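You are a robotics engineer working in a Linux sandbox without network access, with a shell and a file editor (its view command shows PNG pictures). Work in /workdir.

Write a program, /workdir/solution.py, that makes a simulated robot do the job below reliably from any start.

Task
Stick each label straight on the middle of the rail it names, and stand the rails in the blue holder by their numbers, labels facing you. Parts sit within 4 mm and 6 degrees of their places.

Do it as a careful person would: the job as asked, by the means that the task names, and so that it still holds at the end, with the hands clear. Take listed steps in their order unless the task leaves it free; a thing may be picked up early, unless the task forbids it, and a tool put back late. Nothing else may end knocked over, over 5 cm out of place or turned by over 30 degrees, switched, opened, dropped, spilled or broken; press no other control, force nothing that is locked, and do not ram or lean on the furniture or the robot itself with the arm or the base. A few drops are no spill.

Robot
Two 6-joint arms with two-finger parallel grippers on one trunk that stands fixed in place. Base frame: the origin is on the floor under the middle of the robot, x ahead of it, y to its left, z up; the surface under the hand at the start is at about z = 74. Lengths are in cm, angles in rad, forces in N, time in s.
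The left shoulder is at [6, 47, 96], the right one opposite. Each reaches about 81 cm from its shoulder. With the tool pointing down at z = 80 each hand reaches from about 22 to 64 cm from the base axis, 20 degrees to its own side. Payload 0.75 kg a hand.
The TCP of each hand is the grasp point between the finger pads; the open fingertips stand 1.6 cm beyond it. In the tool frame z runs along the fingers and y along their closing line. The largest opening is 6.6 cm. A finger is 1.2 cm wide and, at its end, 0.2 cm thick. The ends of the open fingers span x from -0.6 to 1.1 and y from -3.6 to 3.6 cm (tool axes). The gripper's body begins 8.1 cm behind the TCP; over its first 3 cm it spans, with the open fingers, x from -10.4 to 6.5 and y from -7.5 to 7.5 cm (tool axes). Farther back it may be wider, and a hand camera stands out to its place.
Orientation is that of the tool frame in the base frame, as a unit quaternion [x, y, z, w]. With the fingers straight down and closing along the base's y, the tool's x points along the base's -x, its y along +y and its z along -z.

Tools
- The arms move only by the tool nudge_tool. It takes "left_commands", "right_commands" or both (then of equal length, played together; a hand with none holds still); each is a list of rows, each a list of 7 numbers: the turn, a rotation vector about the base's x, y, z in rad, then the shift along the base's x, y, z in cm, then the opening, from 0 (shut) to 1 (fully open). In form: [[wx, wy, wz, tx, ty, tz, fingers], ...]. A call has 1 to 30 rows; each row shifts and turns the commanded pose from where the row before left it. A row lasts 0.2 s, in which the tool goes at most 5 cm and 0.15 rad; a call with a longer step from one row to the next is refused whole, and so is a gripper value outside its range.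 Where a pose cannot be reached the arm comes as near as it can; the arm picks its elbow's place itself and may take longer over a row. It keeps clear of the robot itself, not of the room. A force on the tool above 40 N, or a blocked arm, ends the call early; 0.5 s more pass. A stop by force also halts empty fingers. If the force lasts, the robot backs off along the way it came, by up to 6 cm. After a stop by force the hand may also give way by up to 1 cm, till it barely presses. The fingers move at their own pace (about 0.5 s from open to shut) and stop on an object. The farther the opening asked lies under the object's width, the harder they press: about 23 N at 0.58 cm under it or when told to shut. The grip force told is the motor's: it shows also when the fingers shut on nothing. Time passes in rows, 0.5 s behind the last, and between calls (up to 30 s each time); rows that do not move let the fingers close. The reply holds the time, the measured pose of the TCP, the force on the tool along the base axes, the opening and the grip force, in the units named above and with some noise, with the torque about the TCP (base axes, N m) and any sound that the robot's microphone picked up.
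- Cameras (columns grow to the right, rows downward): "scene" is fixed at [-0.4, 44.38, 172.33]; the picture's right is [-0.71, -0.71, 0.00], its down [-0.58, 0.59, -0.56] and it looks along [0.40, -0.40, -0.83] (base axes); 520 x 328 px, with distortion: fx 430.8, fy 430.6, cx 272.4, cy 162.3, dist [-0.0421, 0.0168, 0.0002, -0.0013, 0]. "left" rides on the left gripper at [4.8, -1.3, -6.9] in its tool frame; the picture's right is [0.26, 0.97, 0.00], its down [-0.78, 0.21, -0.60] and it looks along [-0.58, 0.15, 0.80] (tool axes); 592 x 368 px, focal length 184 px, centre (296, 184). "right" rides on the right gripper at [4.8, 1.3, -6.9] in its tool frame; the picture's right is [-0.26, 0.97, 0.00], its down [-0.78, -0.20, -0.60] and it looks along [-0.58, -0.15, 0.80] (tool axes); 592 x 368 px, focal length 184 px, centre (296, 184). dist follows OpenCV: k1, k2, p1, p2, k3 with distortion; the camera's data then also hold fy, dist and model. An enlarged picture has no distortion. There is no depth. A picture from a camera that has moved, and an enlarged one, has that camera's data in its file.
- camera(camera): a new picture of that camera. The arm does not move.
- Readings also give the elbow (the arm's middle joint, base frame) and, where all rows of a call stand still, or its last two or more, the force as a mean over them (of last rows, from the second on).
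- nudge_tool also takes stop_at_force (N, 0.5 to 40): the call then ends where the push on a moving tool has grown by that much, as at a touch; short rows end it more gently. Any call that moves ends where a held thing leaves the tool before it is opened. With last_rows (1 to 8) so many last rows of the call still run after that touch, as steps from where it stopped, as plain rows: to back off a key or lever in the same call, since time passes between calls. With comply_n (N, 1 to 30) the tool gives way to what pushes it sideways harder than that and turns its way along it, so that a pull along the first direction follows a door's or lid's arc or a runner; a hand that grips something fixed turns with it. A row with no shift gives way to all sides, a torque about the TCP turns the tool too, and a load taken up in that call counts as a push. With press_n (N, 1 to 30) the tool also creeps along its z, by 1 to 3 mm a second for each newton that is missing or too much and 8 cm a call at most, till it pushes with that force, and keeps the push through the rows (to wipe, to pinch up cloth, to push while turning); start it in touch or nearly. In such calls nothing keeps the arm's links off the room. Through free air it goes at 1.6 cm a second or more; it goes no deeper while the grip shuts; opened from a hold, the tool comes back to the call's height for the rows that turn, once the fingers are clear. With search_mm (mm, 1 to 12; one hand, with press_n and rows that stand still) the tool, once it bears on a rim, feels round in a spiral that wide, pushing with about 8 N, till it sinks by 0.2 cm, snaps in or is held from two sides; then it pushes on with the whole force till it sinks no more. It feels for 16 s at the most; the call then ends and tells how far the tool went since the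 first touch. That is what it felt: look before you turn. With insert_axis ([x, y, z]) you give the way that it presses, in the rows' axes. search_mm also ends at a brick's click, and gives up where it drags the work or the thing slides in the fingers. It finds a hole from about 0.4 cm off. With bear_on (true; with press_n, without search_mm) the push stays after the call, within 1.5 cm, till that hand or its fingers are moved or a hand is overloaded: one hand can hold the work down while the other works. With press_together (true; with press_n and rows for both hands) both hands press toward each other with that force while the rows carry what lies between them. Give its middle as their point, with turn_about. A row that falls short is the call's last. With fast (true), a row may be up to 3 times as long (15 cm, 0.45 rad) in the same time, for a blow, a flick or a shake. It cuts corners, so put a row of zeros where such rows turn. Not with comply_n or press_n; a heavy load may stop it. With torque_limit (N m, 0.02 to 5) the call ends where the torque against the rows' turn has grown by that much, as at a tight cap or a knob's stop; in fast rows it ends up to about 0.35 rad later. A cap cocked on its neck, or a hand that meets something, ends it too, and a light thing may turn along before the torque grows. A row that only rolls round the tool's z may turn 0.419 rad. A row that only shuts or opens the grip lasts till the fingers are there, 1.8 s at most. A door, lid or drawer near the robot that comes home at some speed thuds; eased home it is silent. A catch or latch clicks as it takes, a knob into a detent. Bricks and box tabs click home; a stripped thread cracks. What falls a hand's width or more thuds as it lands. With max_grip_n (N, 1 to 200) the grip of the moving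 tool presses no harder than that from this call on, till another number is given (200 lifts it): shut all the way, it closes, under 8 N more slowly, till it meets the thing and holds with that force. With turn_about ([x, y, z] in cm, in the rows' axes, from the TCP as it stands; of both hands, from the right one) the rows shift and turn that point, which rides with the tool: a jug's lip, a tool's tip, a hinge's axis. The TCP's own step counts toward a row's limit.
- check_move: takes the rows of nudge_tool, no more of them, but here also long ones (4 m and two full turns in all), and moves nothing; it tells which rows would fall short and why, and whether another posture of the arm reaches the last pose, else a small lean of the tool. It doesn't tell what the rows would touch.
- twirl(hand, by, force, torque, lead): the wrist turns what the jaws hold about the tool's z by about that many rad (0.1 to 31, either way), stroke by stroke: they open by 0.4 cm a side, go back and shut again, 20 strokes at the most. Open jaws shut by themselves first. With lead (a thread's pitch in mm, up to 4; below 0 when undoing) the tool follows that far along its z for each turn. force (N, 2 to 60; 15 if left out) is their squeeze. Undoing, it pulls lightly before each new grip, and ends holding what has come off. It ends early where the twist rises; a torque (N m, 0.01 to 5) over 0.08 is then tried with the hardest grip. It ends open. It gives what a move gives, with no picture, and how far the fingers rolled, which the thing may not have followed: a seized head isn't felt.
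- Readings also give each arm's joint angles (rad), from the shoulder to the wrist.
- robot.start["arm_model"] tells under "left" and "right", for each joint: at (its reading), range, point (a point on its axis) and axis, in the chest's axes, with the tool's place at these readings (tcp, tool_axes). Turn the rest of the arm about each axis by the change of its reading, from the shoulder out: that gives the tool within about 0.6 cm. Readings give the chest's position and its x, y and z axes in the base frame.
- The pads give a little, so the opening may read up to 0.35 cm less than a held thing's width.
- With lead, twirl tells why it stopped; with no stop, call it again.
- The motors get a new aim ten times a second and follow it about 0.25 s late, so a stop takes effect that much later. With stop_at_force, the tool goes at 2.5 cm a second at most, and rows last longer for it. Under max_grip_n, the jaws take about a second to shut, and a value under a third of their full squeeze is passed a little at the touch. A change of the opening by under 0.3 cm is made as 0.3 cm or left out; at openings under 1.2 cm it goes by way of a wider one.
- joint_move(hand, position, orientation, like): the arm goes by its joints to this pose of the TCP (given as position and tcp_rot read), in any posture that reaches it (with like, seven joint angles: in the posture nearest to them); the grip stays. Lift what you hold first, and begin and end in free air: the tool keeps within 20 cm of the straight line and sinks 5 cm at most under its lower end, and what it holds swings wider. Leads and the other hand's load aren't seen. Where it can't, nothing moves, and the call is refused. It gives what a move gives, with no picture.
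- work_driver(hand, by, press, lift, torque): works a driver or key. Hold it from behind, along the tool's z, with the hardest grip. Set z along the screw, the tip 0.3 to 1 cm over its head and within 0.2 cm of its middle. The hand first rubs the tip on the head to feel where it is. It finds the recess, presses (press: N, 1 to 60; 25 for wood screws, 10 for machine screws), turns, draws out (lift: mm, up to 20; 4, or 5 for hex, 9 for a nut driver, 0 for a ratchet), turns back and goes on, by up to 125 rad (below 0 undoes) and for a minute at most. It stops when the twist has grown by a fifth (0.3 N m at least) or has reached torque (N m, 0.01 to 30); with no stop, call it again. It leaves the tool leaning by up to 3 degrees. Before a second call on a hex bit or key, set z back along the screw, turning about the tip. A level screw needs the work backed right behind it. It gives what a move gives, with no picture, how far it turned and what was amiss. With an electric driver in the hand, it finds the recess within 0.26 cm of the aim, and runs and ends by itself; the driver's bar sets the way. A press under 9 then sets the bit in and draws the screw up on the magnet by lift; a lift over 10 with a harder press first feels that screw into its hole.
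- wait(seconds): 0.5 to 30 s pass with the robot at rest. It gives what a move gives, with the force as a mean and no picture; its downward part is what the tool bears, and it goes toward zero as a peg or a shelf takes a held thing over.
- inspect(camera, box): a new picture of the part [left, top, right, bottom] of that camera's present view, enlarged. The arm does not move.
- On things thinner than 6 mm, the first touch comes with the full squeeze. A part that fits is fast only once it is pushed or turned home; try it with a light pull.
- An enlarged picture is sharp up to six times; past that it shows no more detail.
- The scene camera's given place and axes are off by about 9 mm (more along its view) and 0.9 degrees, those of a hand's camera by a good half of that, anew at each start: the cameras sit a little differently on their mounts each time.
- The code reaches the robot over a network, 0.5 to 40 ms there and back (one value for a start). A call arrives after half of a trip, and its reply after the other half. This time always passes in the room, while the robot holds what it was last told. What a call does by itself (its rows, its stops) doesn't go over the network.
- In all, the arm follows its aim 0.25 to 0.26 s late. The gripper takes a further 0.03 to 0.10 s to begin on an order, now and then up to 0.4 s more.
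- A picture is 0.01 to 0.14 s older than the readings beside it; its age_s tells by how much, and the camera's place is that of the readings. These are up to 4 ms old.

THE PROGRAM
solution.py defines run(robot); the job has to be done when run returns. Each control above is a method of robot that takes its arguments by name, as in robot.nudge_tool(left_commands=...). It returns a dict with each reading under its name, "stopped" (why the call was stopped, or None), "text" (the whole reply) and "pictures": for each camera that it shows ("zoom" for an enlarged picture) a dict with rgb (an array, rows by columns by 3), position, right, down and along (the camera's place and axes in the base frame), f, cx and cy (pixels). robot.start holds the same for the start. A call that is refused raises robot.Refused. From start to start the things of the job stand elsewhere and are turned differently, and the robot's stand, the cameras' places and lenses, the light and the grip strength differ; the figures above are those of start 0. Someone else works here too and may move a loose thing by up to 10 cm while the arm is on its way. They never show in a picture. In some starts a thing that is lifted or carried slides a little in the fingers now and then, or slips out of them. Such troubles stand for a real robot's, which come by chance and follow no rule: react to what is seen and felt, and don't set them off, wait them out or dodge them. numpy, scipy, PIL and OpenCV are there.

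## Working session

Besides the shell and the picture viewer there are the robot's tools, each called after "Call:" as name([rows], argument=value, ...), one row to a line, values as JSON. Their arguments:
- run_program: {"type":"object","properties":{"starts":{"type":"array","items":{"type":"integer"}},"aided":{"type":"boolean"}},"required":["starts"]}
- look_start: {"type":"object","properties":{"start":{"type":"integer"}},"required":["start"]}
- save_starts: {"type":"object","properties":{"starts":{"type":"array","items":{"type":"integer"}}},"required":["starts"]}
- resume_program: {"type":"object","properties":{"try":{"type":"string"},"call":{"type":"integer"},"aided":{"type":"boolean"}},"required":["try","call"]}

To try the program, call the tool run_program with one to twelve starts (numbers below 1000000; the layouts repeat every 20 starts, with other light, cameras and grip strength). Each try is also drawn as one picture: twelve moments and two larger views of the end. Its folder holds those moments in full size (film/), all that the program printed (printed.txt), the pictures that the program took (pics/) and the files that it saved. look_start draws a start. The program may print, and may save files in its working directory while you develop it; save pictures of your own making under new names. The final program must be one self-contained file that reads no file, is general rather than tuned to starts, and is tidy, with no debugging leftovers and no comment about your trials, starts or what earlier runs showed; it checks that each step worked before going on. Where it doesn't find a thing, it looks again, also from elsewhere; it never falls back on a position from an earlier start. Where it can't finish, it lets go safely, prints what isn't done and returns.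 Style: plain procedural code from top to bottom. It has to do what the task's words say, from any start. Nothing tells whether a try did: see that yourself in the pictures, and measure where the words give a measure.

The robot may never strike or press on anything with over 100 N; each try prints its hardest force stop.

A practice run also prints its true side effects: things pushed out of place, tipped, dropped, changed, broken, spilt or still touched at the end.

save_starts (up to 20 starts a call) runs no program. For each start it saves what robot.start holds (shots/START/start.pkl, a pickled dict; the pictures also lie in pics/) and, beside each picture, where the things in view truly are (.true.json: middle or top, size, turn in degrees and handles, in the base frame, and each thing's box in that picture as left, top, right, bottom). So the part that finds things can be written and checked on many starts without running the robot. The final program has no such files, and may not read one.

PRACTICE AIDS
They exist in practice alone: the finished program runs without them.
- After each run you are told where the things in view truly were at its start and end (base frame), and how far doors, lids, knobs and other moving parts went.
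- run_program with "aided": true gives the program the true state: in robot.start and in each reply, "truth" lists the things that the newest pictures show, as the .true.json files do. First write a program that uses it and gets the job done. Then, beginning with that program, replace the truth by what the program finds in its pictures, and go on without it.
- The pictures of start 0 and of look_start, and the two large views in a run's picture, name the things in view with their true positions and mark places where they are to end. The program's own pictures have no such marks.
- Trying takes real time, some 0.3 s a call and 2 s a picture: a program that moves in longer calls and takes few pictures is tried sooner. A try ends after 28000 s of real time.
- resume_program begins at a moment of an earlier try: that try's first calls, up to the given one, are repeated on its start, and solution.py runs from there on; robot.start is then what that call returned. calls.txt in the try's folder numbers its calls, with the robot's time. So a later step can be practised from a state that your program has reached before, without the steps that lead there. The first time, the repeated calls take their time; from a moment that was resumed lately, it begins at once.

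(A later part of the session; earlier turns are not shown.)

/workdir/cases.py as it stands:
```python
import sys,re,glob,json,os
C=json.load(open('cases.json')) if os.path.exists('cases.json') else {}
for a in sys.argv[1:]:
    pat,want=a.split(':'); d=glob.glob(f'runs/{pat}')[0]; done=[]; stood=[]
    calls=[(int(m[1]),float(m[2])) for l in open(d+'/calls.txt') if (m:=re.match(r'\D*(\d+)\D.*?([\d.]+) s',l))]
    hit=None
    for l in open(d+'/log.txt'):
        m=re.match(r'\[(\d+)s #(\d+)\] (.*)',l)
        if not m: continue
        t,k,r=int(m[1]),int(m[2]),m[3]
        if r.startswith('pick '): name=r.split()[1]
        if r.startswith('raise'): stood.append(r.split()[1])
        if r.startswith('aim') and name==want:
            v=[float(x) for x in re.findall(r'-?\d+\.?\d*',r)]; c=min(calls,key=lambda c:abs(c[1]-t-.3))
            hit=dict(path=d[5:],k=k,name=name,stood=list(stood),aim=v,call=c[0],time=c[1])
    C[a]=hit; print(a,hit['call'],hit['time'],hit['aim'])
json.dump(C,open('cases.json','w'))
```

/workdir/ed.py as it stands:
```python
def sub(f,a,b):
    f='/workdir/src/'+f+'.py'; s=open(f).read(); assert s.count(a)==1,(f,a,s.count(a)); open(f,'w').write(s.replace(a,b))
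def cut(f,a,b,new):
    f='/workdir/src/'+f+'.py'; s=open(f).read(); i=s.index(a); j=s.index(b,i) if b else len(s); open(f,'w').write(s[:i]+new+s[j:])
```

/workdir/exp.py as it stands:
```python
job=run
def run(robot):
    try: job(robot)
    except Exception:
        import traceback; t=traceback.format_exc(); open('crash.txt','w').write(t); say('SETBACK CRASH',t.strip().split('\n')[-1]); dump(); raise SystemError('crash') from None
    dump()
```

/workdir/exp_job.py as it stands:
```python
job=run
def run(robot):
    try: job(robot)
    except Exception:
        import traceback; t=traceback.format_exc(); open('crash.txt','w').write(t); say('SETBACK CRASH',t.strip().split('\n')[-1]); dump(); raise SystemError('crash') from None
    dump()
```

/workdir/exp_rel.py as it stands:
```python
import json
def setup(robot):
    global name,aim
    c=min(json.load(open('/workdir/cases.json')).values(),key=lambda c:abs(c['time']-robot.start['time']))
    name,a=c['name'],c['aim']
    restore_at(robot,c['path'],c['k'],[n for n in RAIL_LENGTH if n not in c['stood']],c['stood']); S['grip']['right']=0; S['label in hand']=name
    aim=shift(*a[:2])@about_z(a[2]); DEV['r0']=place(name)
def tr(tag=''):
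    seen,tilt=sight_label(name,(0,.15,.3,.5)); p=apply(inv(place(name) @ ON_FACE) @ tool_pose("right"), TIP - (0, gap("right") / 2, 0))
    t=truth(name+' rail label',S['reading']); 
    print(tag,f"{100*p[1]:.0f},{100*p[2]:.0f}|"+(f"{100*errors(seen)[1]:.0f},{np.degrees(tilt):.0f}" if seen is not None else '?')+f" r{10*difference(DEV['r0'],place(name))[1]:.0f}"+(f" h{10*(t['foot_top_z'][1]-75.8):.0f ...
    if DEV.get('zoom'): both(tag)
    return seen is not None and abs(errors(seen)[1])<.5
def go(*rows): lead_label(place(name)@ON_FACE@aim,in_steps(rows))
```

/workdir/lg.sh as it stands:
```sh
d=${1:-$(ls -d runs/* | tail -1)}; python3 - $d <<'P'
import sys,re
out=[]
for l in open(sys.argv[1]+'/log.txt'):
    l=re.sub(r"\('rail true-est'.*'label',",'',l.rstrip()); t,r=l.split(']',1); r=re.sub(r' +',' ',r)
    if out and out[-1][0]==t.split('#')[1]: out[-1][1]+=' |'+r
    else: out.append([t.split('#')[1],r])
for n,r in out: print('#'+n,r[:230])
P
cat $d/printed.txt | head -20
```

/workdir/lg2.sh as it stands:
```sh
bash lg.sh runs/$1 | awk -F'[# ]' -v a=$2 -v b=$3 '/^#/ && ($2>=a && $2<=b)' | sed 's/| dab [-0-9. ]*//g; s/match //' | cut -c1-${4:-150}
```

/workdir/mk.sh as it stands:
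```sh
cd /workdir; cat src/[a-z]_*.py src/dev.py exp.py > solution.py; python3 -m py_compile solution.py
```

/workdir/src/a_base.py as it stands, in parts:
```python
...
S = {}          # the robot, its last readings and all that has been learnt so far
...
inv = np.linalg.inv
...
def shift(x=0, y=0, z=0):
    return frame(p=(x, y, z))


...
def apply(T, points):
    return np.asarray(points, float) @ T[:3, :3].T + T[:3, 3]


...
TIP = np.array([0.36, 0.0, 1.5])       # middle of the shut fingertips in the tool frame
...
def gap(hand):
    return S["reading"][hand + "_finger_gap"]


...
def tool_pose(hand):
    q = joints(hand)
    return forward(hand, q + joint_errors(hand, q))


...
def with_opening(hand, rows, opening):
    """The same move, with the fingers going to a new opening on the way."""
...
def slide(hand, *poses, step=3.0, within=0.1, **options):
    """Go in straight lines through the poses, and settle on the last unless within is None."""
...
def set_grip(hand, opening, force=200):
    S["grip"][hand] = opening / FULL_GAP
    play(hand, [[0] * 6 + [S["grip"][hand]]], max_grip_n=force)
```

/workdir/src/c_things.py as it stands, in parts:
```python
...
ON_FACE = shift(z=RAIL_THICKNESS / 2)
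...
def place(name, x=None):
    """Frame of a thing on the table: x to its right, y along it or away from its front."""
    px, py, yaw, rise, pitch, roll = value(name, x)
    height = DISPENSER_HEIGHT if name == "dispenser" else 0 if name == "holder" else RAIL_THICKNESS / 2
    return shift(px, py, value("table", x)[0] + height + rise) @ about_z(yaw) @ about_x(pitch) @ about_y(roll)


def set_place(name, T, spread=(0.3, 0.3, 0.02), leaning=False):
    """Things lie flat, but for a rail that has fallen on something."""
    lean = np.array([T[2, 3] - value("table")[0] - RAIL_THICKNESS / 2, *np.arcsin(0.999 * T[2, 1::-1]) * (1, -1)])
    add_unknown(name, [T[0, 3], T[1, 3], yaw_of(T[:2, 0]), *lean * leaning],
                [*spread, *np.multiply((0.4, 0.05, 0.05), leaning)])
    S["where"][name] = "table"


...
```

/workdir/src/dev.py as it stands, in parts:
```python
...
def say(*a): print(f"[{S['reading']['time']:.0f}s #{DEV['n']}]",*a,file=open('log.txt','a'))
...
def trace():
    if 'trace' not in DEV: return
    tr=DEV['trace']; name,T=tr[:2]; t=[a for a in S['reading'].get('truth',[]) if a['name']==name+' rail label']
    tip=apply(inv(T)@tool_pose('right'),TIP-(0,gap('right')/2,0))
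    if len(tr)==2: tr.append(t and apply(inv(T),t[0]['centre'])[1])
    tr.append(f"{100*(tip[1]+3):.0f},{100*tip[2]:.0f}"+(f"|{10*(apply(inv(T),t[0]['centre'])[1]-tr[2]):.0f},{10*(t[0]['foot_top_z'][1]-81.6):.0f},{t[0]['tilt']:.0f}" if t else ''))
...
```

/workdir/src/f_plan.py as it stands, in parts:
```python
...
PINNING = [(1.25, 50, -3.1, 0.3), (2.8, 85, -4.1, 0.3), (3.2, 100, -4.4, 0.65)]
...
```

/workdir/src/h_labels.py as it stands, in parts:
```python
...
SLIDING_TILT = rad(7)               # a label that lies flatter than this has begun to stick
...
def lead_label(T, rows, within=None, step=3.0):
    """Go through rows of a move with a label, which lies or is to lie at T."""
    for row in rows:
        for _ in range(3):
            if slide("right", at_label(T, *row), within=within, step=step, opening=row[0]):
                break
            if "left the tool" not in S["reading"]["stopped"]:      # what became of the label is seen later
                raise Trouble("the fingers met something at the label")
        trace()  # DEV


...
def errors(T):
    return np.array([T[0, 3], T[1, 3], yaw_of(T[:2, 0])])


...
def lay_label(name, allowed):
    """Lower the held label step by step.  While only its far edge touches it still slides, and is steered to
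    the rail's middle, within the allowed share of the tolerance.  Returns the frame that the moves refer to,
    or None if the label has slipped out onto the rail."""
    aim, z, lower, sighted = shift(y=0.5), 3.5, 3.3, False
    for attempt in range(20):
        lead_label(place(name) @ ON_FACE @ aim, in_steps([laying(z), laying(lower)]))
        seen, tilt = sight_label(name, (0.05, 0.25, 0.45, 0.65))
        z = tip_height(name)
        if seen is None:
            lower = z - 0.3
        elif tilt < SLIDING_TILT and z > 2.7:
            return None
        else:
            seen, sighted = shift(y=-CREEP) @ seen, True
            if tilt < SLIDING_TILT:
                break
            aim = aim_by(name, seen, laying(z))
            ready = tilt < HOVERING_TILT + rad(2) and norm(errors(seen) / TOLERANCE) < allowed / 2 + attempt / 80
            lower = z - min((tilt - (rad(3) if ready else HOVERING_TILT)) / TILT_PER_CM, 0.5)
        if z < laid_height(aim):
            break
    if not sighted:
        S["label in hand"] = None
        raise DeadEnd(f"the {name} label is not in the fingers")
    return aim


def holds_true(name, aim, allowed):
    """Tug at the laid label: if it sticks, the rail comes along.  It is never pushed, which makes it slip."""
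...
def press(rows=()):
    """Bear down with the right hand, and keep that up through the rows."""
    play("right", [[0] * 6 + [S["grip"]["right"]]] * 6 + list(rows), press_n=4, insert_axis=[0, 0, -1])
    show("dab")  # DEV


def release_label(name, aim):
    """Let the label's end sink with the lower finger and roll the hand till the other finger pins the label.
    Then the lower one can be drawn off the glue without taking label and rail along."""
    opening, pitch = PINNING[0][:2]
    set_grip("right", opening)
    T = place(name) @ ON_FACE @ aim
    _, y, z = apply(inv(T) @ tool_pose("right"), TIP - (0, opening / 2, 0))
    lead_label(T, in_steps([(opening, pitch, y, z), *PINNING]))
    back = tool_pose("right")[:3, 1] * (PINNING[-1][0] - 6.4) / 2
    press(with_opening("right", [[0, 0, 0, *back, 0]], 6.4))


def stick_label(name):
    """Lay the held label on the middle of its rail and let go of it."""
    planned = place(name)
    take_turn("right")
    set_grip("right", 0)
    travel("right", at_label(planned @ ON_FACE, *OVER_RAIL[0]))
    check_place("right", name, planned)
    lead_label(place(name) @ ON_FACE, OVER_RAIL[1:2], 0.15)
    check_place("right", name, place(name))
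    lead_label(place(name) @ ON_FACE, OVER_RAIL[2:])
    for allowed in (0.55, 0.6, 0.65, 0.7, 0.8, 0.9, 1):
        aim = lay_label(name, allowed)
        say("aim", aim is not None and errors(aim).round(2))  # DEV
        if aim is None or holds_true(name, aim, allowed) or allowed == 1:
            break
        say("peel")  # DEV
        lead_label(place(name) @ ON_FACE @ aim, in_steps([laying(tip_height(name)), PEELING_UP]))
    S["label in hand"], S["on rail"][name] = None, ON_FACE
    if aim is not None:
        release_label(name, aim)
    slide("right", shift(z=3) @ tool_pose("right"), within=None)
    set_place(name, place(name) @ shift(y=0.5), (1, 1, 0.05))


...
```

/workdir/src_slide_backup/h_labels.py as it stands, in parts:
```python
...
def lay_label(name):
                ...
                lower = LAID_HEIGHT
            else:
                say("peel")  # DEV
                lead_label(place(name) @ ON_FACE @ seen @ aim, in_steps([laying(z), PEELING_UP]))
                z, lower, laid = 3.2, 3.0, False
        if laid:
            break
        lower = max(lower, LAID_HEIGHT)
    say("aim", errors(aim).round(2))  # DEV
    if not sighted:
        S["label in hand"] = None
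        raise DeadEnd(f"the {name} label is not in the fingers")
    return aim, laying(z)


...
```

```bash
cd /workdir && cat > e2.py <<'EOF'
from ed import *
sub('h_labels','''Returns the frame that the moves refer to,
    or None if the label has slipped out onto the rail."""''','''Returns the frame that the moves refer to."""''')
sub('h_labels','''        if seen is None:
            lower = z - 0.3
        elif tilt < SLIDING_TILT and z > 2.7:
            return None
''','''        if seen is None or (tilt < SLIDING_TILT and z > 2.7):
            lower = z - 0.3
''')
sub('h_labels','(0.05, 0.25, 0.45, 0.65))','(0.05, 0.25, 0.45, 0.65, 0.85))')
sub('h_labels','say("aim", aim is not None and errors(aim).round(2))','say("aim", errors(aim).round(2))')
sub('h_labels','if aim is None or holds_true','if holds_true')
sub('h_labels','''    if aim is not None:
        release_label(name, aim)
''','''    release_label(name, aim)
''')
EOF
python3 e2.py; cp exp_job.py exp.py; bash mk.sh
```

```text
(no output)
```

Call:
run_program(starts=[120,126,127,131,196,145,192,198], aided=true)

```text
start 120: the program ran to its end; ended at 1076 s after 961 calls; force stops 0; side effects: none; picture: runs/139_start120/film.png
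truly, at the start (base frame, cm): walnut rail middle [40.4, 14.3, 74.9], turned -93.0 degrees; walnut rail label middle [30.7, -40.0, 81.6], turned -115.0 degrees; white rail middle [49.1, 38.4, 74.9], turned -83.0 degrees; white rail label middle [35.8, -29.1, 81.6], turned -115.0 degrees; oak rail middle [37.3, 25.0, 74.9], turned -81.0 degrees; oak rail label middle [28.2, -45.4, 81.6], turned -115.0 degrees; grey rail middle [33.8, -11.0, 74.9], turned -5.0 degrees; grey rail label middle [33.3, -34.6, 81.6], turned -115.0 degrees; labelling leaflet middle [67.5, -6.6, 87.3], turned -85.0 degrees; part label dispenser middle [35.8, -39.0, 77.7], turned -115.0 degrees; ribbon box middle [75.0, 34.0, 76.5], turned -100.0 degrees
truly, at the end (base frame, cm): walnut rail middle [41.9, 2.9, 86.8], turned -90.0 degrees; walnut rail label middle [41.0, 2.8, 86.6], turned -90.0 degrees; white rail middle [42.0, -4.4, 85.3], turned -90.0 degrees; white rail label middle [41.0, -4.5, 85.2], turned -90.0 degrees; oak rail middle [42.0, -11.7, 83.8], turned 90.0 degrees; oak rail label middle [41.0, -11.5, 83.8], turned -90.0 degrees; grey rail middle [41.9, -18.9, 82.3], turned 90.0 degrees; grey rail label middle [41.0, -18.9, 82.3], turned -90.0 degrees; part label dispenser middle [35.8, -39.0, 77.7], turned -115.0 degrees

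start 126: the program ran to its end; ended at 992 s after 872 calls; force stops 0; side effects: none; picture: runs/139_start126/film.png
truly, at the start (base frame, cm): walnut rail middle [36.2, 4.8, 74.9], turned -90.0 degrees; walnut rail label middle [29.6, -52.8, 81.6], turned -85.0 degrees; white rail middle [36.4, 28.5, 74.9], turned -61.0 degrees; white rail label middle [28.5, -40.8, 81.6], turned -85.0 degrees; oak rail middle [37.9, 14.4, 74.9], turned -82.0 degrees; oak rail label middle [30.2, -58.8, 81.6], turned -85.0 degrees; grey rail middle [29.2, -8.7, 74.9], turned -91.0 degrees; grey rail label middle [29.1, -46.8, 81.6], turned -85.0 degrees; labelling leaflet middle [64.7, -21.1, 87.3], turned -89.0 degrees; ribbon box middle [75.0, 24.0, 76.5], turned -100.0 degrees
truly, at the end (base frame, cm): walnut rail middle [42.0, -7.1, 86.8], turned -90.0 degrees; walnut rail label middle [41.1, -7.0, 86.7], turned -90.0 degrees; white rail middle [42.0, -14.5, 85.3], turned -90.0 degrees; white rail label middle [41.0, -14.5, 85.3], turned -90.0 degrees; oak rail middle [42.0, -21.6, 83.8], turned 90.0 degrees; oak rail label middle [41.0, -21.7, 83.8], turned -90.0 degrees; grey rail middle [42.0, -28.9, 82.3], turned -90.0 degrees; grey rail label middle [41.1, -28.9, 82.4], turned -90.0 degrees; part label dispenser middle [33.6, -49.4, 77.7], turned -85.0 degrees

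start 127: the program ran to its end; ended at 947 s after 865 calls; force stops 0; side effects: none; picture: runs/139_start127/film.png
truly, at the start (base frame, cm): walnut rail middle [42.7, -1.4, 74.9], turned -82.0 degrees; walnut rail label middle [47.3, -62.8, 81.6], turned -87.0 degrees; white rail middle [39.6, 23.9, 74.9], turned 5.0 degrees; white rail label middle [46.7, -50.8, 81.6], turned -87.0 degrees; oak rail middle [43.0, 7.5, 74.9], turned -90.0 degrees; oak rail label middle [47.6, -68.8, 81.6], turned -87.0 degrees; grey rail middle [32.5, -22.0, 74.9], turned 27.0 degrees; grey rail label middle [47.0, -56.8, 81.6], turned -87.0 degrees; labelling leaflet middle [76.0, -23.7, 87.3], turned -75.0 degrees
truly, at the end (base frame, cm): walnut rail middle [51.9, -12.3, 86.8], turned -90.0 degrees; walnut rail label middle [51.0, -12.3, 86.8], turned -90.0 degrees; white rail middle [52.1, -19.4, 85.3], turned 90.0 degrees; white rail label middle [51.1, -19.4, 84.9], turned -90.0 degrees; oak rail middle [51.9, -26.6, 83.8], turned -90.0 degrees; oak rail label middle [51.0, -26.6, 82.7], turned -90.0 degrees; grey rail middle [52.0, -33.7, 82.3], turned 90.0 degrees; grey rail label middle [51.0, -33.9, 82.5], turned -90.0 degrees; part label dispenser middle [51.4, -59.6, 77.7], turned -87.0 degrees
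Not done: the label was not seen true on the middle of the oak rail.
Not done: the label was not seen true on the middle of the white rail.

start 131: the program ran to its end; ended at 959 s after 907 calls; force stops 0; side effects: none; picture: runs/139_start131/film.png
truly, at the start (base frame, cm): walnut rail middle [32.2, -9.0, 74.9], turned -81.0 degrees; walnut rail label middle [31.0, -59.3, 81.6], turned -56.0 degrees; white rail middle [43.7, 18.5, 74.9], turned -44.0 degrees; white rail label middle [24.3, -49.3, 81.6], turned -56.0 degrees; oak rail middle [34.2, 1.4, 74.9], turned -100.0 degrees; oak rail label middle [34.3, -64.3, 81.6], turned -56.0 degrees; grey rail middle [27.2, -31.7, 74.9], turned -27.0 degrees; grey rail label middle [27.7, -54.3, 81.6], turned -56.0 degrees; labelling leaflet middle [69.2, -27.3, 87.3], turned -87.0 degrees; part label dispenser middle [32.8, -54.5, 77.7], turned -56.0 degrees
truly, at the end (base frame, cm): walnut rail middle [42.0, -17.3, 86.8], turned -90.0 degrees; walnut rail label middle [41.1, -17.3, 86.9], turned -90.0 degrees; white rail middle [42.0, -24.5, 85.3], turned -90.0 degrees; white rail label middle [41.1, -24.7, 85.1], turned -90.0 degrees; oak rail middle [41.9, -31.7, 83.8], turned -90.0 degrees; oak rail label middle [41.0, -31.7, 83.1], turned -90.0 degrees; grey rail middle [42.0, -38.8, 82.3], turned -90.0 degrees; grey rail label middle [41.1, -38.7, 82.4], turned -90.0 degrees; part label dispenser middle [36.4, -52.2, 77.7], turned -65.0 degrees
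Not done: the label was not seen true on the middle of the oak rail.

start 196: the program ran to its end; ended at 868 s after 765 calls; force stops 0; side effects: none; picture: runs/139_start196/film.png
truly, at the start (base frame, cm): walnut rail middle [58.4, 13.7, 74.9], turned -86.0 degrees; walnut rail label middle [34.3, -45.8, 81.6], turned -82.0 degrees; white rail middle [37.7, 34.9, 74.9], turned -89.0 degrees; white rail label middle [32.6, -34.0, 81.6], turned -82.0 degrees; oak rail middle [33.9, 13.0, 74.9], turned -98.0 degrees; oak rail label middle [35.2, -51.8, 81.6], turned -82.0 degrees; grey rail middle [34.7, -19.8, 74.9], turned -96.0 degrees; grey rail label middle [33.5, -39.9, 81.6], turned -82.0 degrees; labelling leaflet middle [67.3, -20.5, 87.3], turned -72.0 degrees; part label dispenser middle [38.0, -42.3, 77.7], turned -82.0 degrees
truly, at the end (base frame, cm): walnut rail middle [46.9, 2.9, 86.8], turned 90.0 degrees; walnut rail label middle [46.0, 2.7, 86.6], turned -90.0 degrees; white rail middle [47.0, -4.5, 85.3], turned 90.0 degrees; white rail label middle [46.0, -4.5, 85.0], turned -90.0 degrees; oak rail middle [47.0, -11.6, 83.8], turned 90.0 degrees; oak rail label middle [46.1, -11.5, 83.8], turned -90.0 degrees; grey rail middle [47.0, -18.9, 82.3], turned -90.0 degrees; grey rail label middle [46.1, -19.0, 82.3], turned -90.0 degrees; part label dispenser middle [38.2, -42.3, 77.7], turned -82.0 degrees

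start 145: the program ran to its end; ended at 1009 s after 904 calls; force stops 0; side effects: none; picture: runs/139_start145/film.png
truly, at the start (base frame, cm): walnut rail middle [29.4, 9.4, 74.9], turned -88.0 degrees; walnut rail label middle [29.9, -47.3, 81.6], turned -83.0 degrees; white rail middle [42.6, 31.5, 74.9], turned -116.0 degrees; white rail label middle [28.5, -35.3, 81.6], turned -83.0 degrees; oak rail middle [23.7, 17.0, 74.9], turned -91.0 degrees; oak rail label middle [30.6, -53.2, 81.6], turned -83.0 degrees; grey rail middle [26.9, -15.7, 74.9], turned -60.0 degrees; grey rail label middle [29.2, -41.3, 81.6], turned -83.0 degrees; labelling leaflet middle [65.6, -10.5, 87.3], turned -80.0 degrees; part label dispenser middle [33.6, -43.8, 77.7], turned -83.0 degrees
truly, at the end (base frame, cm): walnut rail middle [41.9, -2.1, 86.8], turned -90.0 degrees; walnut rail label middle [41.0, -2.2, 86.8], turned -90.0 degrees; white rail middle [42.0, -9.4, 85.3], turned -91.0 degrees; white rail label middle [41.0, -9.2, 85.2], turned -91.0 degrees; oak rail middle [42.0, -16.7, 83.8], turned 90.0 degrees; oak rail label middle [41.1, -16.6, 83.8], turned -90.0 degrees; grey rail middle [42.1, -23.9, 82.3], turned -90.0 degrees; grey rail label middle [41.1, -24.0, 82.5], turned -90.0 degrees; part label dispenser middle [33.6, -43.8, 77.7], turned -83.0 degrees

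start 192: the program ran to its end; ended at 906 s after 810 calls; force stops 0; side effects: none; picture: runs/139_start192/film.png
truly, at the start (base frame, cm): walnut rail middle [32.8, 8.7, 74.9], turned -90.0 degrees; walnut rail label middle [45.3, -49.6, 81.6], turned -104.0 degrees; white rail middle [32.9, 30.7, 74.9], turned -104.0 degrees; white rail label middle [48.3, -38.0, 81.6], turned -104.0 degrees; oak rail middle [40.4, 16.8, 74.9], turned -93.0 degrees; oak rail label middle [43.8, -55.4, 81.6], turned -104.0 degrees; grey rail middle [26.6, -9.0, 74.9], turned 176.0 degrees; grey rail label middle [46.8, -43.8, 81.6], turned -104.0 degrees; labelling leaflet middle [70.6, -9.1, 87.3], turned -107.0 degrees; ribbon box middle [80.0, 29.0, 76.5], turned -100.0 degrees
truly, at the end (base frame, cm): walnut rail middle [46.9, -2.3, 86.8], turned 90.0 degrees; walnut rail label middle [46.0, -2.4, 86.8], turned -90.0 degrees; white rail middle [47.0, -9.3, 85.3], turned 90.0 degrees; white rail label middle [46.1, -9.5, 85.4], turned -90.0 degrees; oak rail middle [47.0, -16.7, 83.8], turned -90.0 degrees; oak rail label middle [46.1, -16.7, 83.8], turned -90.0 degrees; grey rail middle [47.0, -23.9, 82.3], turned -90.0 degrees; grey rail label middle [46.1, -24.0, 82.2], turned -90.0 degrees; part label dispenser middle [50.1, -47.7, 77.7], turned -104.0 degrees

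start 198: the program ran to its end; ended at 897 s after 804 calls; force stops 0; side effects: none; picture: runs/139_start198/film.png
truly, at the start (base frame, cm): walnut rail middle [36.2, -4.8, 74.9], turned 113.0 degrees; walnut rail label middle [43.7, -56.1, 81.6], turned -97.0 degrees; white rail middle [47.0, 19.1, 74.9], turned -73.0 degrees; white rail label middle [45.2, -44.2, 81.6], turned -97.0 degrees; oak rail middle [37.7, 7.7, 74.9], turned -89.0 degrees; oak rail label middle [43.0, -62.0, 81.6], turned -97.0 degrees; grey rail middle [31.3, -24.4, 74.9], turned 103.0 degrees; grey rail label middle [44.5, -50.1, 81.6], turned -97.0 degrees; labelling leaflet middle [71.3, -15.7, 87.3], turned -99.0 degrees; part label dispenser middle [48.2, -53.6, 77.7], turned -97.0 degrees
truly, at the end (base frame, cm): walnut rail middle [46.9, -12.3, 86.8], turned 90.0 degrees; walnut rail label middle [46.0, -12.3, 86.9], turned -90.0 degrees; white rail middle [47.0, -19.3, 85.3], turned -90.0 degrees; white rail label middle [46.1, -19.4, 85.3], turned -90.0 degrees; oak rail middle [47.0, -26.6, 83.8], turned -90.0 degrees; oak rail label middle [46.1, -26.5, 83.9], turned -90.0 degrees; grey rail middle [47.0, -33.8, 82.3], turned 90.0 degrees; grey rail label middle [46.0, -33.8, 82.2], turned -90.0 degrees; part label dispenser middle [48.3, -53.6, 77.7], turned -97.0 degrees
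```

```bash
cd /workdir; python3 sm7.py 139_; python3 sm7.py 126_
```

```text
139_120 ND0 cR <left tool> #26 <right arm was stopped on its way> |#27gr75 a4 r-4 -1>-4 =2,-3,-1 * cL |#57oa75 a2 peel a3 r-16 11>-2 =-20,-1,-2 cR * cL |#105wh55 a1 r3 -4>-7 =8,-9,-2 cL * cL |#138wa75 a2 peel a2 peel a2 r10 -20>-28 =14,-29,-3 cR *
139_126 ND0 cR |#28gr75 loose a6 peel a6 r-4 15>12 =-5,12,-0 * cL |#63oa65 a4 r-4 10>-5 =14,-5,1 * cL cR |#99wh75 a2 r-14 5>-4 =1,-3,1 cR * cL |#138wa65 a4 r13 -3>-8 =-8,-10,-1 *
139_127 ND2 cR |#28gr65 a5 peel a4 r3 18>16 =17,15,1 * cL cR |#75oa65 a4 r8 -1>-109 =-4,-109,5 =-4,-108,5 =-5,-108,5 * cL |#110wh70 a4 r7 -0>-48 =2,-48,0 =2,-50,1 =2,-49,1 * cR |#142wa65 a2 r8 -2>-6 =2,-6,3 *
139_131 ND1 cR |#28gr65 a3 r-9 -4>12 =-6,13,-1 * cR |#57oa65 a4 r-8 -9>-74 =1,-75,-2 =3,-74,-1 =3,-72,-2 * cL pushed pushed |#93wh75 loose a7 r15 -15>-17 =15,-19,-0 cL * cR |#135wa65 a3 r-4 16>9 =4,10,0 *
139_145 ND0 cR |#28gr75 a6 r9 25>20 =6,20,-0 * cL |#56oa65 a2 r-14 3>-5 =-4,-4,-1 * cL |#91wh70 a2 r1 -11>-14 =-16,-14,-1 cL * cL |#126wa70 a3 peel a3 peel a3 r10 -3>-5 =6,-5,-0 cR *
139_192 ND0 cR |#28gr65 a4 peel a4 r0 -4>-7 =7,-7,1 * cL |#64oa70 a4 r2 8>2 =1,2,0 * cL |#95wh65 a2 r-2 3>6 =17,6,-1 * cL |#123wa70 a3 r10 7>2 =15,1,-0 *
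139_196 ND0 cR |#28gr75 a5 r9 0>-1 =4,-3,-1 * cL |#56oa70 a4 r10 4>-2 =-17,-3,-2 * cL |#85wh70 a2 r3 -16>-33 =3,-34,0 * cL |#113wa75 a3 r14 1>-19 =20,-20,8 *
139_198 ND0 cR |#28gr70 a6 r-3 -16>-10 =-9,-10,-1 * cR |#56oa65 #59 <oak label stayed on dispenser> |#59oa65 loose a12 r3 6>5 =-6,4,-1 * cL cR |#94wh70 a5 r4 2>-5 =7,-5,1 * cR |#129wa70 a6 r12 7>4 =1,5,1 *
126_120 ND0 cR |#28gr75 a3 r4 4>-2 =6,-3,1 * cL |#57oa75 a4 r5 -14>-23 =-1,-24,0 cR * cL |#92wh55 peel a0 r6 5>-12 =2,-13,-2 cL * cL <left tool> #133 <left arm was stopped on its way> cL |#141wa75 a2 r0 3>-1 =-3,0,1 cR *
126_126 ND0 cR |#28gr75 a2 r-10 12>5 =0,6,0 * cL |#56oa65 a4 r2 14>16 =-18,16,0 * cL cR |#96wh70 a1 r-2 5>-4 =1,-4,-0 * cL |#130wa70 a2 r8 -11>-18 =-7,-19,0 *
126_127 ND1 cR |#28gr65 loose a9 r-7 6>110 =-16,109,-0 =-20,108,-1 =-19,109,-1 * cL cR |#65oa65 a1 r6 2>-7 =7,-8,1 * cL |#94wh70 a2 r9 1>0 =-1,0,1 * cR |#125wa65 a2 r-8 -6>-5 =-5,-5,-1 *
126_131 ND0 cR <left tool> #27 <grey rail is not in fingers> cR <left tool> #30 <right arm was stopped with grey rail> cR |#36gr65 peel a3 r10 -0>-7 =3,-7,-0 * cR |#71oa65 a5 r13 -2>-7 =-10,-7,2 * cL pushed pushed |#113wh75 a4 r14 2>3 =-5,1,-1 cL * cR |#156wa65 a3 r-2 0>-8 =3,-8,-0 *
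126_140 ND0 cR |#28gr75 a3 r6 15>5 =9,5,0 * cL |#57oa75 a2 r7 7>-4 =8,-5,-1 cR * cL |#93wh55 a3 r14 -5>-14 =-7,-15,-0 cL * cL |#130wa75 peel a1 r9 -6>-14 =10,-15,1 cR *
126_145 ND0 cR |#28gr70 a3 r-4 11>10 =-10,11,-0 * cL |#59oa65 a2 r0 -6>-9 =-9,-9,-0 * cL |#94wh70 a3 r2 18>12 =5,12,1 cL * cL |#129wa70 loose a8 r15 2>-5 =2,-6,1 cR *
126_192 ND0 cR |#28gr65 a3 r13 9>7 =4,6,0 * cL |#58oa70 a4 r5 -14>-20 =-10,-21,1 * cL |#87wh65 a4 r8 16>7 =-6,7,-1 * cL |#117wa70 peel a2 peelback a2 r12 2>-3 =-9,-5,-1 *
126_198 ND5 cR #26 <grey is not where it was> cR |#31gr70 loose a5 #45 <grey label is not in fingers> cR |#51oa65 #54 <oak label stayed on dispenser> #54 <oak label doesn't stand out from dispens> #54 <no way to handle white rail where it lie> cR |#59wa70 a7 r22 0>-65 =7,-67,1 =5,-67,1 =3,-68,1 cL * #98 <grey label doesn't stand out from dispen> #98 <oak label doesn't stand out from dispens> cL |#103wh65 a4 r6 0>-2 =9,-2,-3 cL * #144 <grey label doesn't stand out from dispen> #144 <oak label doesn't stand out from dispens> #144 <grey label doesn't stand out from dispen> #144 <oak label doesn't stand out from dispens>
```

```bash
cd /workdir && bash lg2.sh 139_start127 79 90 170; bash lg2.sh 139_start127 114 125 170; bash lg2.sh 139_start131 61 71 170; python3 cases.py '139*127:oak' '139*127:white' '139*131:oak' '139*196:white'
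```

```text
#79  check oak [ 0. -0.1 0. ] True
#80  check oak [ 0. 0.02 -0. ] True
#81  oak [-0.25 0.1 ] [ 0.7 33.6] 0.88 | tip [-0.17 -0.91 3.32] [-0.2, 0.8, 2.9])
#82  oak [-0.14 0.01] [ 0.3 23.4] 0.94 | tip [-0.06 -1.35 2.83] [-0.1, 0.5, 2.7])
#83  oak [-0.13 -0.11] [-0.6 15.1] 0.97 | tip [-0.15 -1.6 2.44] [-0.2, 0.3, 2.4])
#84  oak [-0.24 -0.13] [-0. 11.9] 0.97 | tip [-0.2 -1.68 2.31] [-0.2, 0.3, 2.4])
#85  oak [0.09 0.18] [0.2 7.4] 0.98 | tip [ 0.13 -1.39 2.06] [0.2, 0.6, 2.3])
#86  oak [0.21 0.24] [-0. 10.5] 0.97 | tip [ 0.22 -1.32 2.18] [0.2, 0.6, 2.3])
#87  oak [0.07 0.23] [-0.1 9.5] 0.98 | tip [ 0.09 -1.37 2.15] [-0.0, 0.6, 2.3])
#88  oak [-0.05 0.06] [ 0. 11.] 0.97 | tip [-0.02 -1.45 2.2 ] [-0.0, 0.5, 2.4])
#89  oak [0.01 0.16] [-0.4 3.3] 0.98 | tip [-0.02 -1.58 1.85] [-0.0, 0.5, 2.2]) | aim [ 0.06 0.4 -0.02]
#90  oak [ 0.07 -0.01] [-0.6 1.1] 0.98 | tip [ 0.06 -1.79 1.4 ] [0.1, 0.3, 1.9]) [ 36.02 -20.48 78.14] [-5.3, -4.8, 5.7] gap 6.39 0.6
#114  check white [-0.18 0.12 0. ] True
#115  check white [ 0.02 0.03 -0. ] True
#116  white [0.08 0.16] [-1.1 31.9] 0.84 | tip [ 0.24 -0.92 3.18] [-0.0, 1.0, 2.8])
#117  white [-0.08 0.02] [ 0.2 20.7] 0.9 | tip [ 0.16 -1.35 2.6 ] [-0.1, 0.6, 2.6])
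#118  white [-0.1 -0.03] [-0.1 10.3] 0.93 | tip [ 0.1 -1.54 2.07] [-0.1, 0.6, 2.2])
#119  white [-0.02 0.11] [-0.1 9.1] 0.93 | tip [ 0.19 -1.51 2.04] [-0.0, 0.7, 2.3])
#120  white [-0.03 -0.02] [0. 5.9] 0.94 | tip [ 0.21 -1.61 1.83] [-0.0, 0.5, 2.1]) | aim [0.18 0.36 0.01]
#121  white [-0.02 -0. ] [0. 6.1] 0.94 | tip [ 0.22 -1.73 1.36] [-0.0, 0.5, 1.9]) [ 29.95 -17.25 78.15] [-4.3, -6.8, 5.4] gap 6.39 0.5
#123  white [-0. -0.48] [0.4 0. ] 0.95 | tip [-0.14 -3.6 4.91] [0.1, -0.4, 0.9]) | RELEASE white [0.1 0.7] [-0.02 -0. 0. ] [ 0.02 -0.48 0.01] 0.1 [ 29.81 -21.18 77.53] [-
#124  white [ 0.01 -0.48] [0.3 0. ] 0.96 | tip [-0.19 -3.8 4.19] [0.1, -0.4, 0.9]) | LABEL white [ 0.02 -0.48 0. ]
#125  white [ 0.01 -0.5 ] [0.3 0. ] 0.96 | tip [ 0.09 -3.18 4.93] [0.1, -0.4, 0.9]) | LABEL white [ 0.02 -0.5 0.01]
#61  check oak [-0.08 -0.09 -0. ] True
#62  check oak [-0.01 -0.03 -0. ] True
#63  oak [ 0.2 -0.03] [-0.2 34. ] 0.89 | tip [ 0.05 -0.9 3.17] [0.08, 0.7, 2.9])
#64  oak [-0.03 0.01] [ 0. 21.9] 0.94 | tip [-0.16 -1.23 2.61] [-0.06, 0.53, 2.6])
#65  oak [0.02 0.06] [ 0.2 10.6] 0.98 | tip [-0.18 -1.47 2.05] [-0.09, 0.44, 2.3])
#66  oak [-0.1 -0.07] [-0.2 4.5] 0.98 | tip [-0.28 -1.64 1.69] [-0.12, 0.34, 2.1]) | aim [-0.22 0.45 0. ]
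#67  oak [-0.11 -0.09] [0. 3.9] 0.98 | tip [-0.29 -1.72 1.35] [-0.12, 0.34, 2.0]) [ 26.73 -20.35 78.22] [-4.4, -3.8, 2.5] gap 6.41 0.1
#69  oak [ 0.05 -0.74] [-0.7 0. ] 0.93 | tip [ 0.27 -2.03 4.9 ] [0.03, -0.73, 0.9]) | RELEASE oak [-0.2 -0.8] [-0.11 -0.09 0. ] [ 0.01 -0.74 -0.01] 0.1 [ 27.58 -22.8 77.6
#70  oak [ 0.06 -0.75] [-0.9 0. ] 0.93 | tip [ 0.1 -3.35 4.03] [0.05, -0.63, 0.9]) | LABEL oak [ 0.01 -0.75 -0.02]
#71  oak [ 0.06 -0.74] [-0.6 0. ] 0.94 | tip [ 0.18 -3.21 4.9 ] [0.05, -0.63, 0.9]) | LABEL oak [ 0.03 -0.74 -0.01]
139*127:oak 398 463.4 [0.06, 0.4, -0.02]
139*127:white 587 655.2 [0.18, 0.36, 0.01]
139*131:oak 298 367.2 [-0.22, 0.45, 0.0]
139*196:white 483 573.2 [-0.09, 0.23, 0.0]
```

```bash
cd /workdir && cat >> src/dev.py <<'EOF'
def rtrace(tag=''):
    if 'rt' not in DEV: return
    tr=DEV['rt']; name,T=tr[:2]; get=lambda n:next((a for a in S['reading'].get('truth',[]) if a['name']==n),None)
    t,b=get(name+' rail label'),get(name+' rail')
    if not(t and b): return
    tip=apply(inv(T)@tool_pose('right'),TIP-(0,gap('right')/2,0)); fr=apply(inv(T)@tool_pose('right'),TIP+(0,gap('right')/2,0))
    L,B=apply(inv(T),t['centre']),apply(inv(T),b['centre'])
    if len(tr)==2: tr.append(B[1])
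    r=B[1]-tr[2]
    tr.append(f"{tag}{10*(tip[1]-r):.0f},{10*tip[2]:.0f}"+(f"^{10*(fr[1]-r):.0f},{10*fr[2]:.0f}" if fr[2]<.6 else '')+f"|r{10*r:.0f} {10*(L-B)[1]:.0f},h{10*(t['foot_top_z'][1]-75.8):.0f},t{t['tilt']:.0f};")
EOF
cat > e2.py <<'EOF'
from ed import *
sub('h_labels','''        trace()  # DEV
''','''        trace(); rtrace()  # DEV
''')
sub('h_labels','''    opening, pitch = PINNING[0][:2]
    set_grip("right", opening)
''','''    opening, pitch = PINNING[0][:2]
    DEV["rt"] = [name, place(name) @ ON_FACE]; rtrace()  # DEV
    set_grip("right", opening)
    rtrace()  # DEV
''')
sub('h_labels','''    press(with_opening("right", [[0, 0, 0, *back, 0]], 6.4))
''','''    press(with_opening("right", [[0, 0, 0, *back, 0]], 6.4))
    rtrace("P"); say("rt", *DEV.pop("rt")[3:])  # DEV
''')
EOF
python3 e2.py; cat exp_rel.py - > exp.py <<'EOF'
def run(robot):
    setup(robot)
    holds_true(name,aim,1)
    release_label(name,aim)
    print([l for l in open('log.txt') if '] rt' in l][-1])
    slide("right", shift(z=3) @ tool_pose("right"), within=None)
    set_place(name, place(name) @ shift(y=0.5), (1, 1, 0.05)); tr()
EOF
bash mk.sh
```

```text
(no output)
```

Call:
resume_program(try="139_start127", call=398, aided=true)

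```text
start 127: the program ran to its end; ended at 482 s after 22 calls; force stops 0; side effects: none; picture: runs/140_start127/film.png
truly, at the start (base frame, cm): walnut rail middle [42.7, -1.4, 74.9], turned -82.0 degrees; walnut rail label middle [47.3, -62.8, 81.6], turned -87.0 degrees; white rail middle [39.6, 23.9, 74.9], turned 5.0 degrees; white rail label middle [46.7, -50.8, 81.6], turned -87.0 degrees; oak rail middle [43.0, 7.5, 74.9], turned -90.0 degrees; oak rail label middle [47.6, -68.8, 81.6], turned -87.0 degrees; grey rail middle [32.5, -22.0, 74.9], turned 27.0 degrees; grey rail label middle [47.0, -56.8, 81.6], turned -87.0 degrees; labelling leaflet middle [76.0, -23.7, 87.3], turned -75.0 degrees
truly, at the end (base frame, cm): walnut rail middle [42.7, -1.4, 74.9], turned -82.0 degrees; walnut rail label middle [47.4, -62.9, 81.5], turned -87.0 degrees; white rail middle [39.6, 23.9, 74.9], turned 5.0 degrees; white rail label middle [46.7, -50.9, 81.5], turned -87.0 degrees; oak rail middle [36.6, -22.3, 74.9], turned -179.0 degrees; oak rail label middle [36.6, -22.4, 76.0], turned -179.0 degrees; grey rail middle [52.0, -33.7, 82.3], turned 90.0 degrees; labelling leaflet middle [76.0, -23.7, 87.3], turned -75.0 degrees; part label dispenser middle [51.4, -59.6, 77.7], turned -87.0 degrees
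[480s #1] rt -17,10|r0 5,h17,t1; -22,6|r0 2,h13,t16; -23,1|r0 2,h8,t3; -23,3|r-3 1,h10,t12; -23,1|r-6 2,h8,t3; -23,1|r-6 2,h9,t1; -24,1|r-6 1,h9,t3; -26,3|r-8 2,h11,t12; -26,3|r-9 2,h11,t13; -26,4|r-11 3,h12,t6; -26,5^2,5|r-11 2,h13,t16; -27,7^5,4|r-13 3,h15,t15; -26,7^5,2|r-14 3,h16,t8; P-56,14^7,1|r-12 1,h5,t7;

 -581,350|9,1 r-14 h5 t7 f-4;
```

Call:
resume_program(try="139_start131", call=298, aided=true)

```text
start 131: the program ran to its end; ended at 387 s after 22 calls; force stops 0; side effects: none; picture: runs/141_start131/film.png
truly, at the start (base frame, cm): walnut rail middle [32.2, -9.0, 74.9], turned -81.0 degrees; walnut rail label middle [31.0, -59.3, 81.6], turned -56.0 degrees; white rail middle [43.7, 18.5, 74.9], turned -44.0 degrees; white rail label middle [24.3, -49.3, 81.6], turned -56.0 degrees; oak rail middle [34.2, 1.4, 74.9], turned -100.0 degrees; oak rail label middle [34.3, -64.3, 81.6], turned -56.0 degrees; grey rail middle [27.2, -31.7, 74.9], turned -27.0 degrees; grey rail label middle [27.7, -54.3, 81.6], turned -56.0 degrees; labelling leaflet middle [69.2, -27.3, 87.3], turned -87.0 degrees; part label dispenser middle [32.8, -54.5, 77.7], turned -56.0 degrees
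truly, at the end (base frame, cm): walnut rail middle [32.2, -9.0, 74.9], turned -81.0 degrees; walnut rail label middle [31.0, -59.3, 81.5], turned -56.0 degrees; white rail middle [43.7, 18.5, 74.9], turned -44.0 degrees; white rail label middle [24.3, -49.3, 81.5], turned -56.0 degrees; oak rail middle [28.1, -23.4, 74.9], turned -165.0 degrees; oak rail label middle [28.0, -22.4, 75.8], turned -169.0 degrees; grey rail middle [42.0, -38.8, 82.3], turned -90.0 degrees; grey rail label middle [41.1, -38.7, 82.4], turned -90.0 degrees; part label dispenser middle [32.8, -54.5, 77.7], turned -56.0 degrees; labelling leaflet middle [69.2, -27.3, 87.3], turned -87.0 degrees
[385s #1] rt -17,12|r0 3,h21,t8; -22,9|r-1 0,h17,t19; -23,3|r-1 1,h12,t11; -24,1|r-1 -0,h10,t9; -28,2|r-1 -3,h11,t10; -30,2|r-1 -4,h11,t10; -30,2|r-1 -4,h12,t11; -32,3|r-1 -5,h14,t13; -34,4|r-1 -6,h14,t13; -36,4^-8,6|r-1 -8,h14,t13; -37,5^-9,5|r-1 -7,h16,t15; -39,7^-7,4|r-1 -9,h18,t17; -38,8^-6,3|r-1 -8,h19,t17; P-65,12^-2,1|r-3 -10,h1,t0;

 -660,394|-108,1 r-5 h1 t0 f-3;
```

```bash
cd /workdir && ls runs/126_start120 | grep -v jpg; grep -n "def release_label" -B32 -A42 runs/126_start120/solution.py 2>/dev/null | cut -c1-170
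```

```text
calls.txt
film
film.png
log.txt
m1.png
notes.txt
pics
printed.txt
solution.py
state.pkl
views.pkl
1785-                say("peel")  # DEV
1786-                lead_label(place(name) @ ON_FACE @ seen @ aim, in_steps([laying(z), PEELING_UP]))
1787-                z, lower, laid = 3.2, 3.0, False
1788-        if laid:
1789-            break
1790-        lower = max(lower, LAID_HEIGHT)
1791-    say("aim", errors(aim).round(2))  # DEV
1792-    if not sighted:
1793-        S["label in hand"] = None
1794-        raise DeadEnd(f"the {name} label is not in the fingers")
1795-    return aim, laying(z)
1796-
1797-
1798-def lower_label(name, aim, rows, allowed):
1799-    """Bring the rest of the laid label down.  If it then sticks farther off than the allowed share of the
1800-    tolerance, it is peeled up again."""
1801-    lead_label(place(name) @ ON_FACE @ aim, in_steps(rows))
1802-    seen, _ = sight_label(name, (0, 0.15))
1803-    if seen is None or max(abs(errors(seen) / TOLERANCE)) < allowed:
1804-        DEV["before"] = (place(name), None if seen is None else errors(seen))  # DEV
1805-        return True
1806-    say("peel back")  # DEV
1807-    lead_label(place(name) @ ON_FACE @ aim, in_steps(rows[::-1] + [PEELING_UP]))
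1808-    return False
1809-
1810-
1811-def press(rows=()):
1812-    """Bear down with the right hand, and keep that up through the rows."""
1813-    play("right", [[0] * 6 + [S["grip"]["right"]]] * 6 + list(rows), press_n=4, insert_axis=[0, 0, -1])
1814-    show("dab")  # DEV
1815-
1816-
1817:def release_label(name, aim):
1818-    """Let the label's end sink with the lower finger and roll the hand till the other finger pins the label.
1819-    Then the lower one can be drawn off the glue without taking label and rail along."""
1820-    set_grip("right", PINNING[0][0])
1821-    lead_label(place(name) @ ON_FACE @ aim, in_steps(PINNING))
1822-    back = tool_pose("right")[:3, 1] * (PINNING[-1][0] - 6.4) / 2
1823-    press(with_opening("right", [[0, 0, 0, *back, 0]], 6.4))
1824-
1825-
1826-def stick_label(name):
1827-    """Lay the held label on the middle of its rail and let go of it."""
1828-    planned = place(name)
1829-    take_turn("right")
1830-    set_grip("right", 0)
1831-    travel("right", at_label(planned @ ON_FACE, *OVER_RAIL[0]))
1832-    check_place("right", name, planned)
1833-    lead_label(place(name) @ ON_FACE, OVER_RAIL[1:2], 0.15)
1834-    check_place("right", name, place(name))
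1835-    lead_label(place(name) @ ON_FACE, OVER_RAIL[2:])
1836-    for allowed in (0.6, 0.65, 0.7, 0.85, np.inf):
1837-        aim, last = lay_label(name)
1838-        if aim is None or lower_label(name, aim, [last, lowered(aim[1, 3])], allowed):
1839-            break
1840-    S["label in hand"], S["on rail"][name] = None, ON_FACE
1841-    if aim is not None:
1842-        release_label(name, aim)
1843-    slide("right", shift(z=3) @ tool_pose("right"), within=None)
1844-    set_place(name, place(name) @ shift(y=0.5), (1, 1, 0.05))
1845-
1846-
1847-def press_label(name):
1848-    """Dab the label down all over, and measure where it sits."""
1849-    take_turn("right")
1850-    set_grip("right", FULL_GAP)
1851-    travel("right", at_label(place(name) @ ON_FACE, FULL_GAP, 90, -FULL_GAP / 2, 5), 1.0)
1852-    if not sight(look("right"), name):
1853-        S["lost"].add(name)
1854-        raise Trouble(f"the {name} rail is not where it was")
1855-    seen, _ = sight_label(name)  # DEV
1856-    say("RELEASE", name, difference(DEV["before"][0], place(name))[:2].round(1), DEV["before"][1] is not None and DEV["before"][1].round(2), seen is not None and err
1857-    T = place(name) @ ON_FACE
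1858-    lead_label(T, [(1.2, 90, -0.6, 2)])
1859-    for opening, x in ((1.2, 0), (2.8, 0), (4.8, 1.1), (4.8, -1.1)):
```

```bash
cd /workdir && grep -n "def lowered" -A8 runs/126_start120/solution.py; grep -n "^LAID_HEIGHT\|^PINNING\|^CREEP" runs/126_start120/solution.py; grep -n "def laying" -A4 runs/126_start120/solution.py; grep -n "PINNING\|def release_label" -A12 src_pinning_backup/h_labels.py | head -70; grep -n "^PINNING" -A3 src_pinning_backup/f_plan.py
```

```text
1200:def lowered(deeper):
1201-    """The row in which the fold of a laid label's held end touches the rail: the deeper the hold, the lower."""
1202-    return 0, 50, -2.1, np.clip(1.3 - deeper, 0.55, 1.15)
1203-
1204-
1205-def at_label(T, opening, pitch, y, z):
1206-    """The tool at a label whose frame is T, with the fingers closing across the paper."""
1207-    return T @ shift(0, y, z) @ pointing(np.pi / 2, rad(pitch), np.pi / 2) @ shift(*((0, opening / 2, 0) - TIP))
1208-
1191:LAID_HEIGHT = 1.3
1192:PINNING = [(1.25, 50, -2.58, 0.6), (1.25, 50, -2.75, 0.15), (2.8, 85, -3.9, 0.2), (3.2, 97, -4.2, 0.45)]
1607:CREEP = 0.0                         # by which pinning draws a laid label back
1195:def laying(z):
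1196-    """The row that keeps the held label's far edge at its place while the fingertips sink to z."""
1197-    return 0, 50, 0.022 * z ** 3 - 2.1, z
1198-
1199-
243:    back = tool_pose("right")[:3, 1] * (PINNING[-1][0] - 6.4) / 2
244-    press(with_opening("right", [[0, 0, 0, *back, 0]], 6.4))
245-    sight_label(name, (0, 0.15))  # DEV
246-    slide("right", shift(z=2.5) @ tool_pose("right"), within=None)
247-
248-
249-def press_label(name):
250-    """Dab the label down all over, and measure where it sits."""
251-    sight_label(name)
252-    T = place(name) @ ON_FACE
253-    lead_label(T, [(1.2, 90, -0.6, 2)])
254-    for opening, x in ((1.2, 0), (2.8, 0), (4.8, 1.1), (4.8, -1.1)):
255-        lead_label(T @ shift(x), [(opening, 90, -opening / 2, z) for z in (1.2, 0.7, 0.3)])
16:PINNING = [(0, 68, -1.86, 1.4), (0, 85, -1.4, 1.6), (1.25, 85, -2.02, 1.55), (2.0, 95, -1.7, 1.55),
17-           (3.2, 102, -1.65, 1.5), (3.2, 110, -1.63, 1.64), (3.2, 110, -1.78, 1.24)]
18-
19-
```

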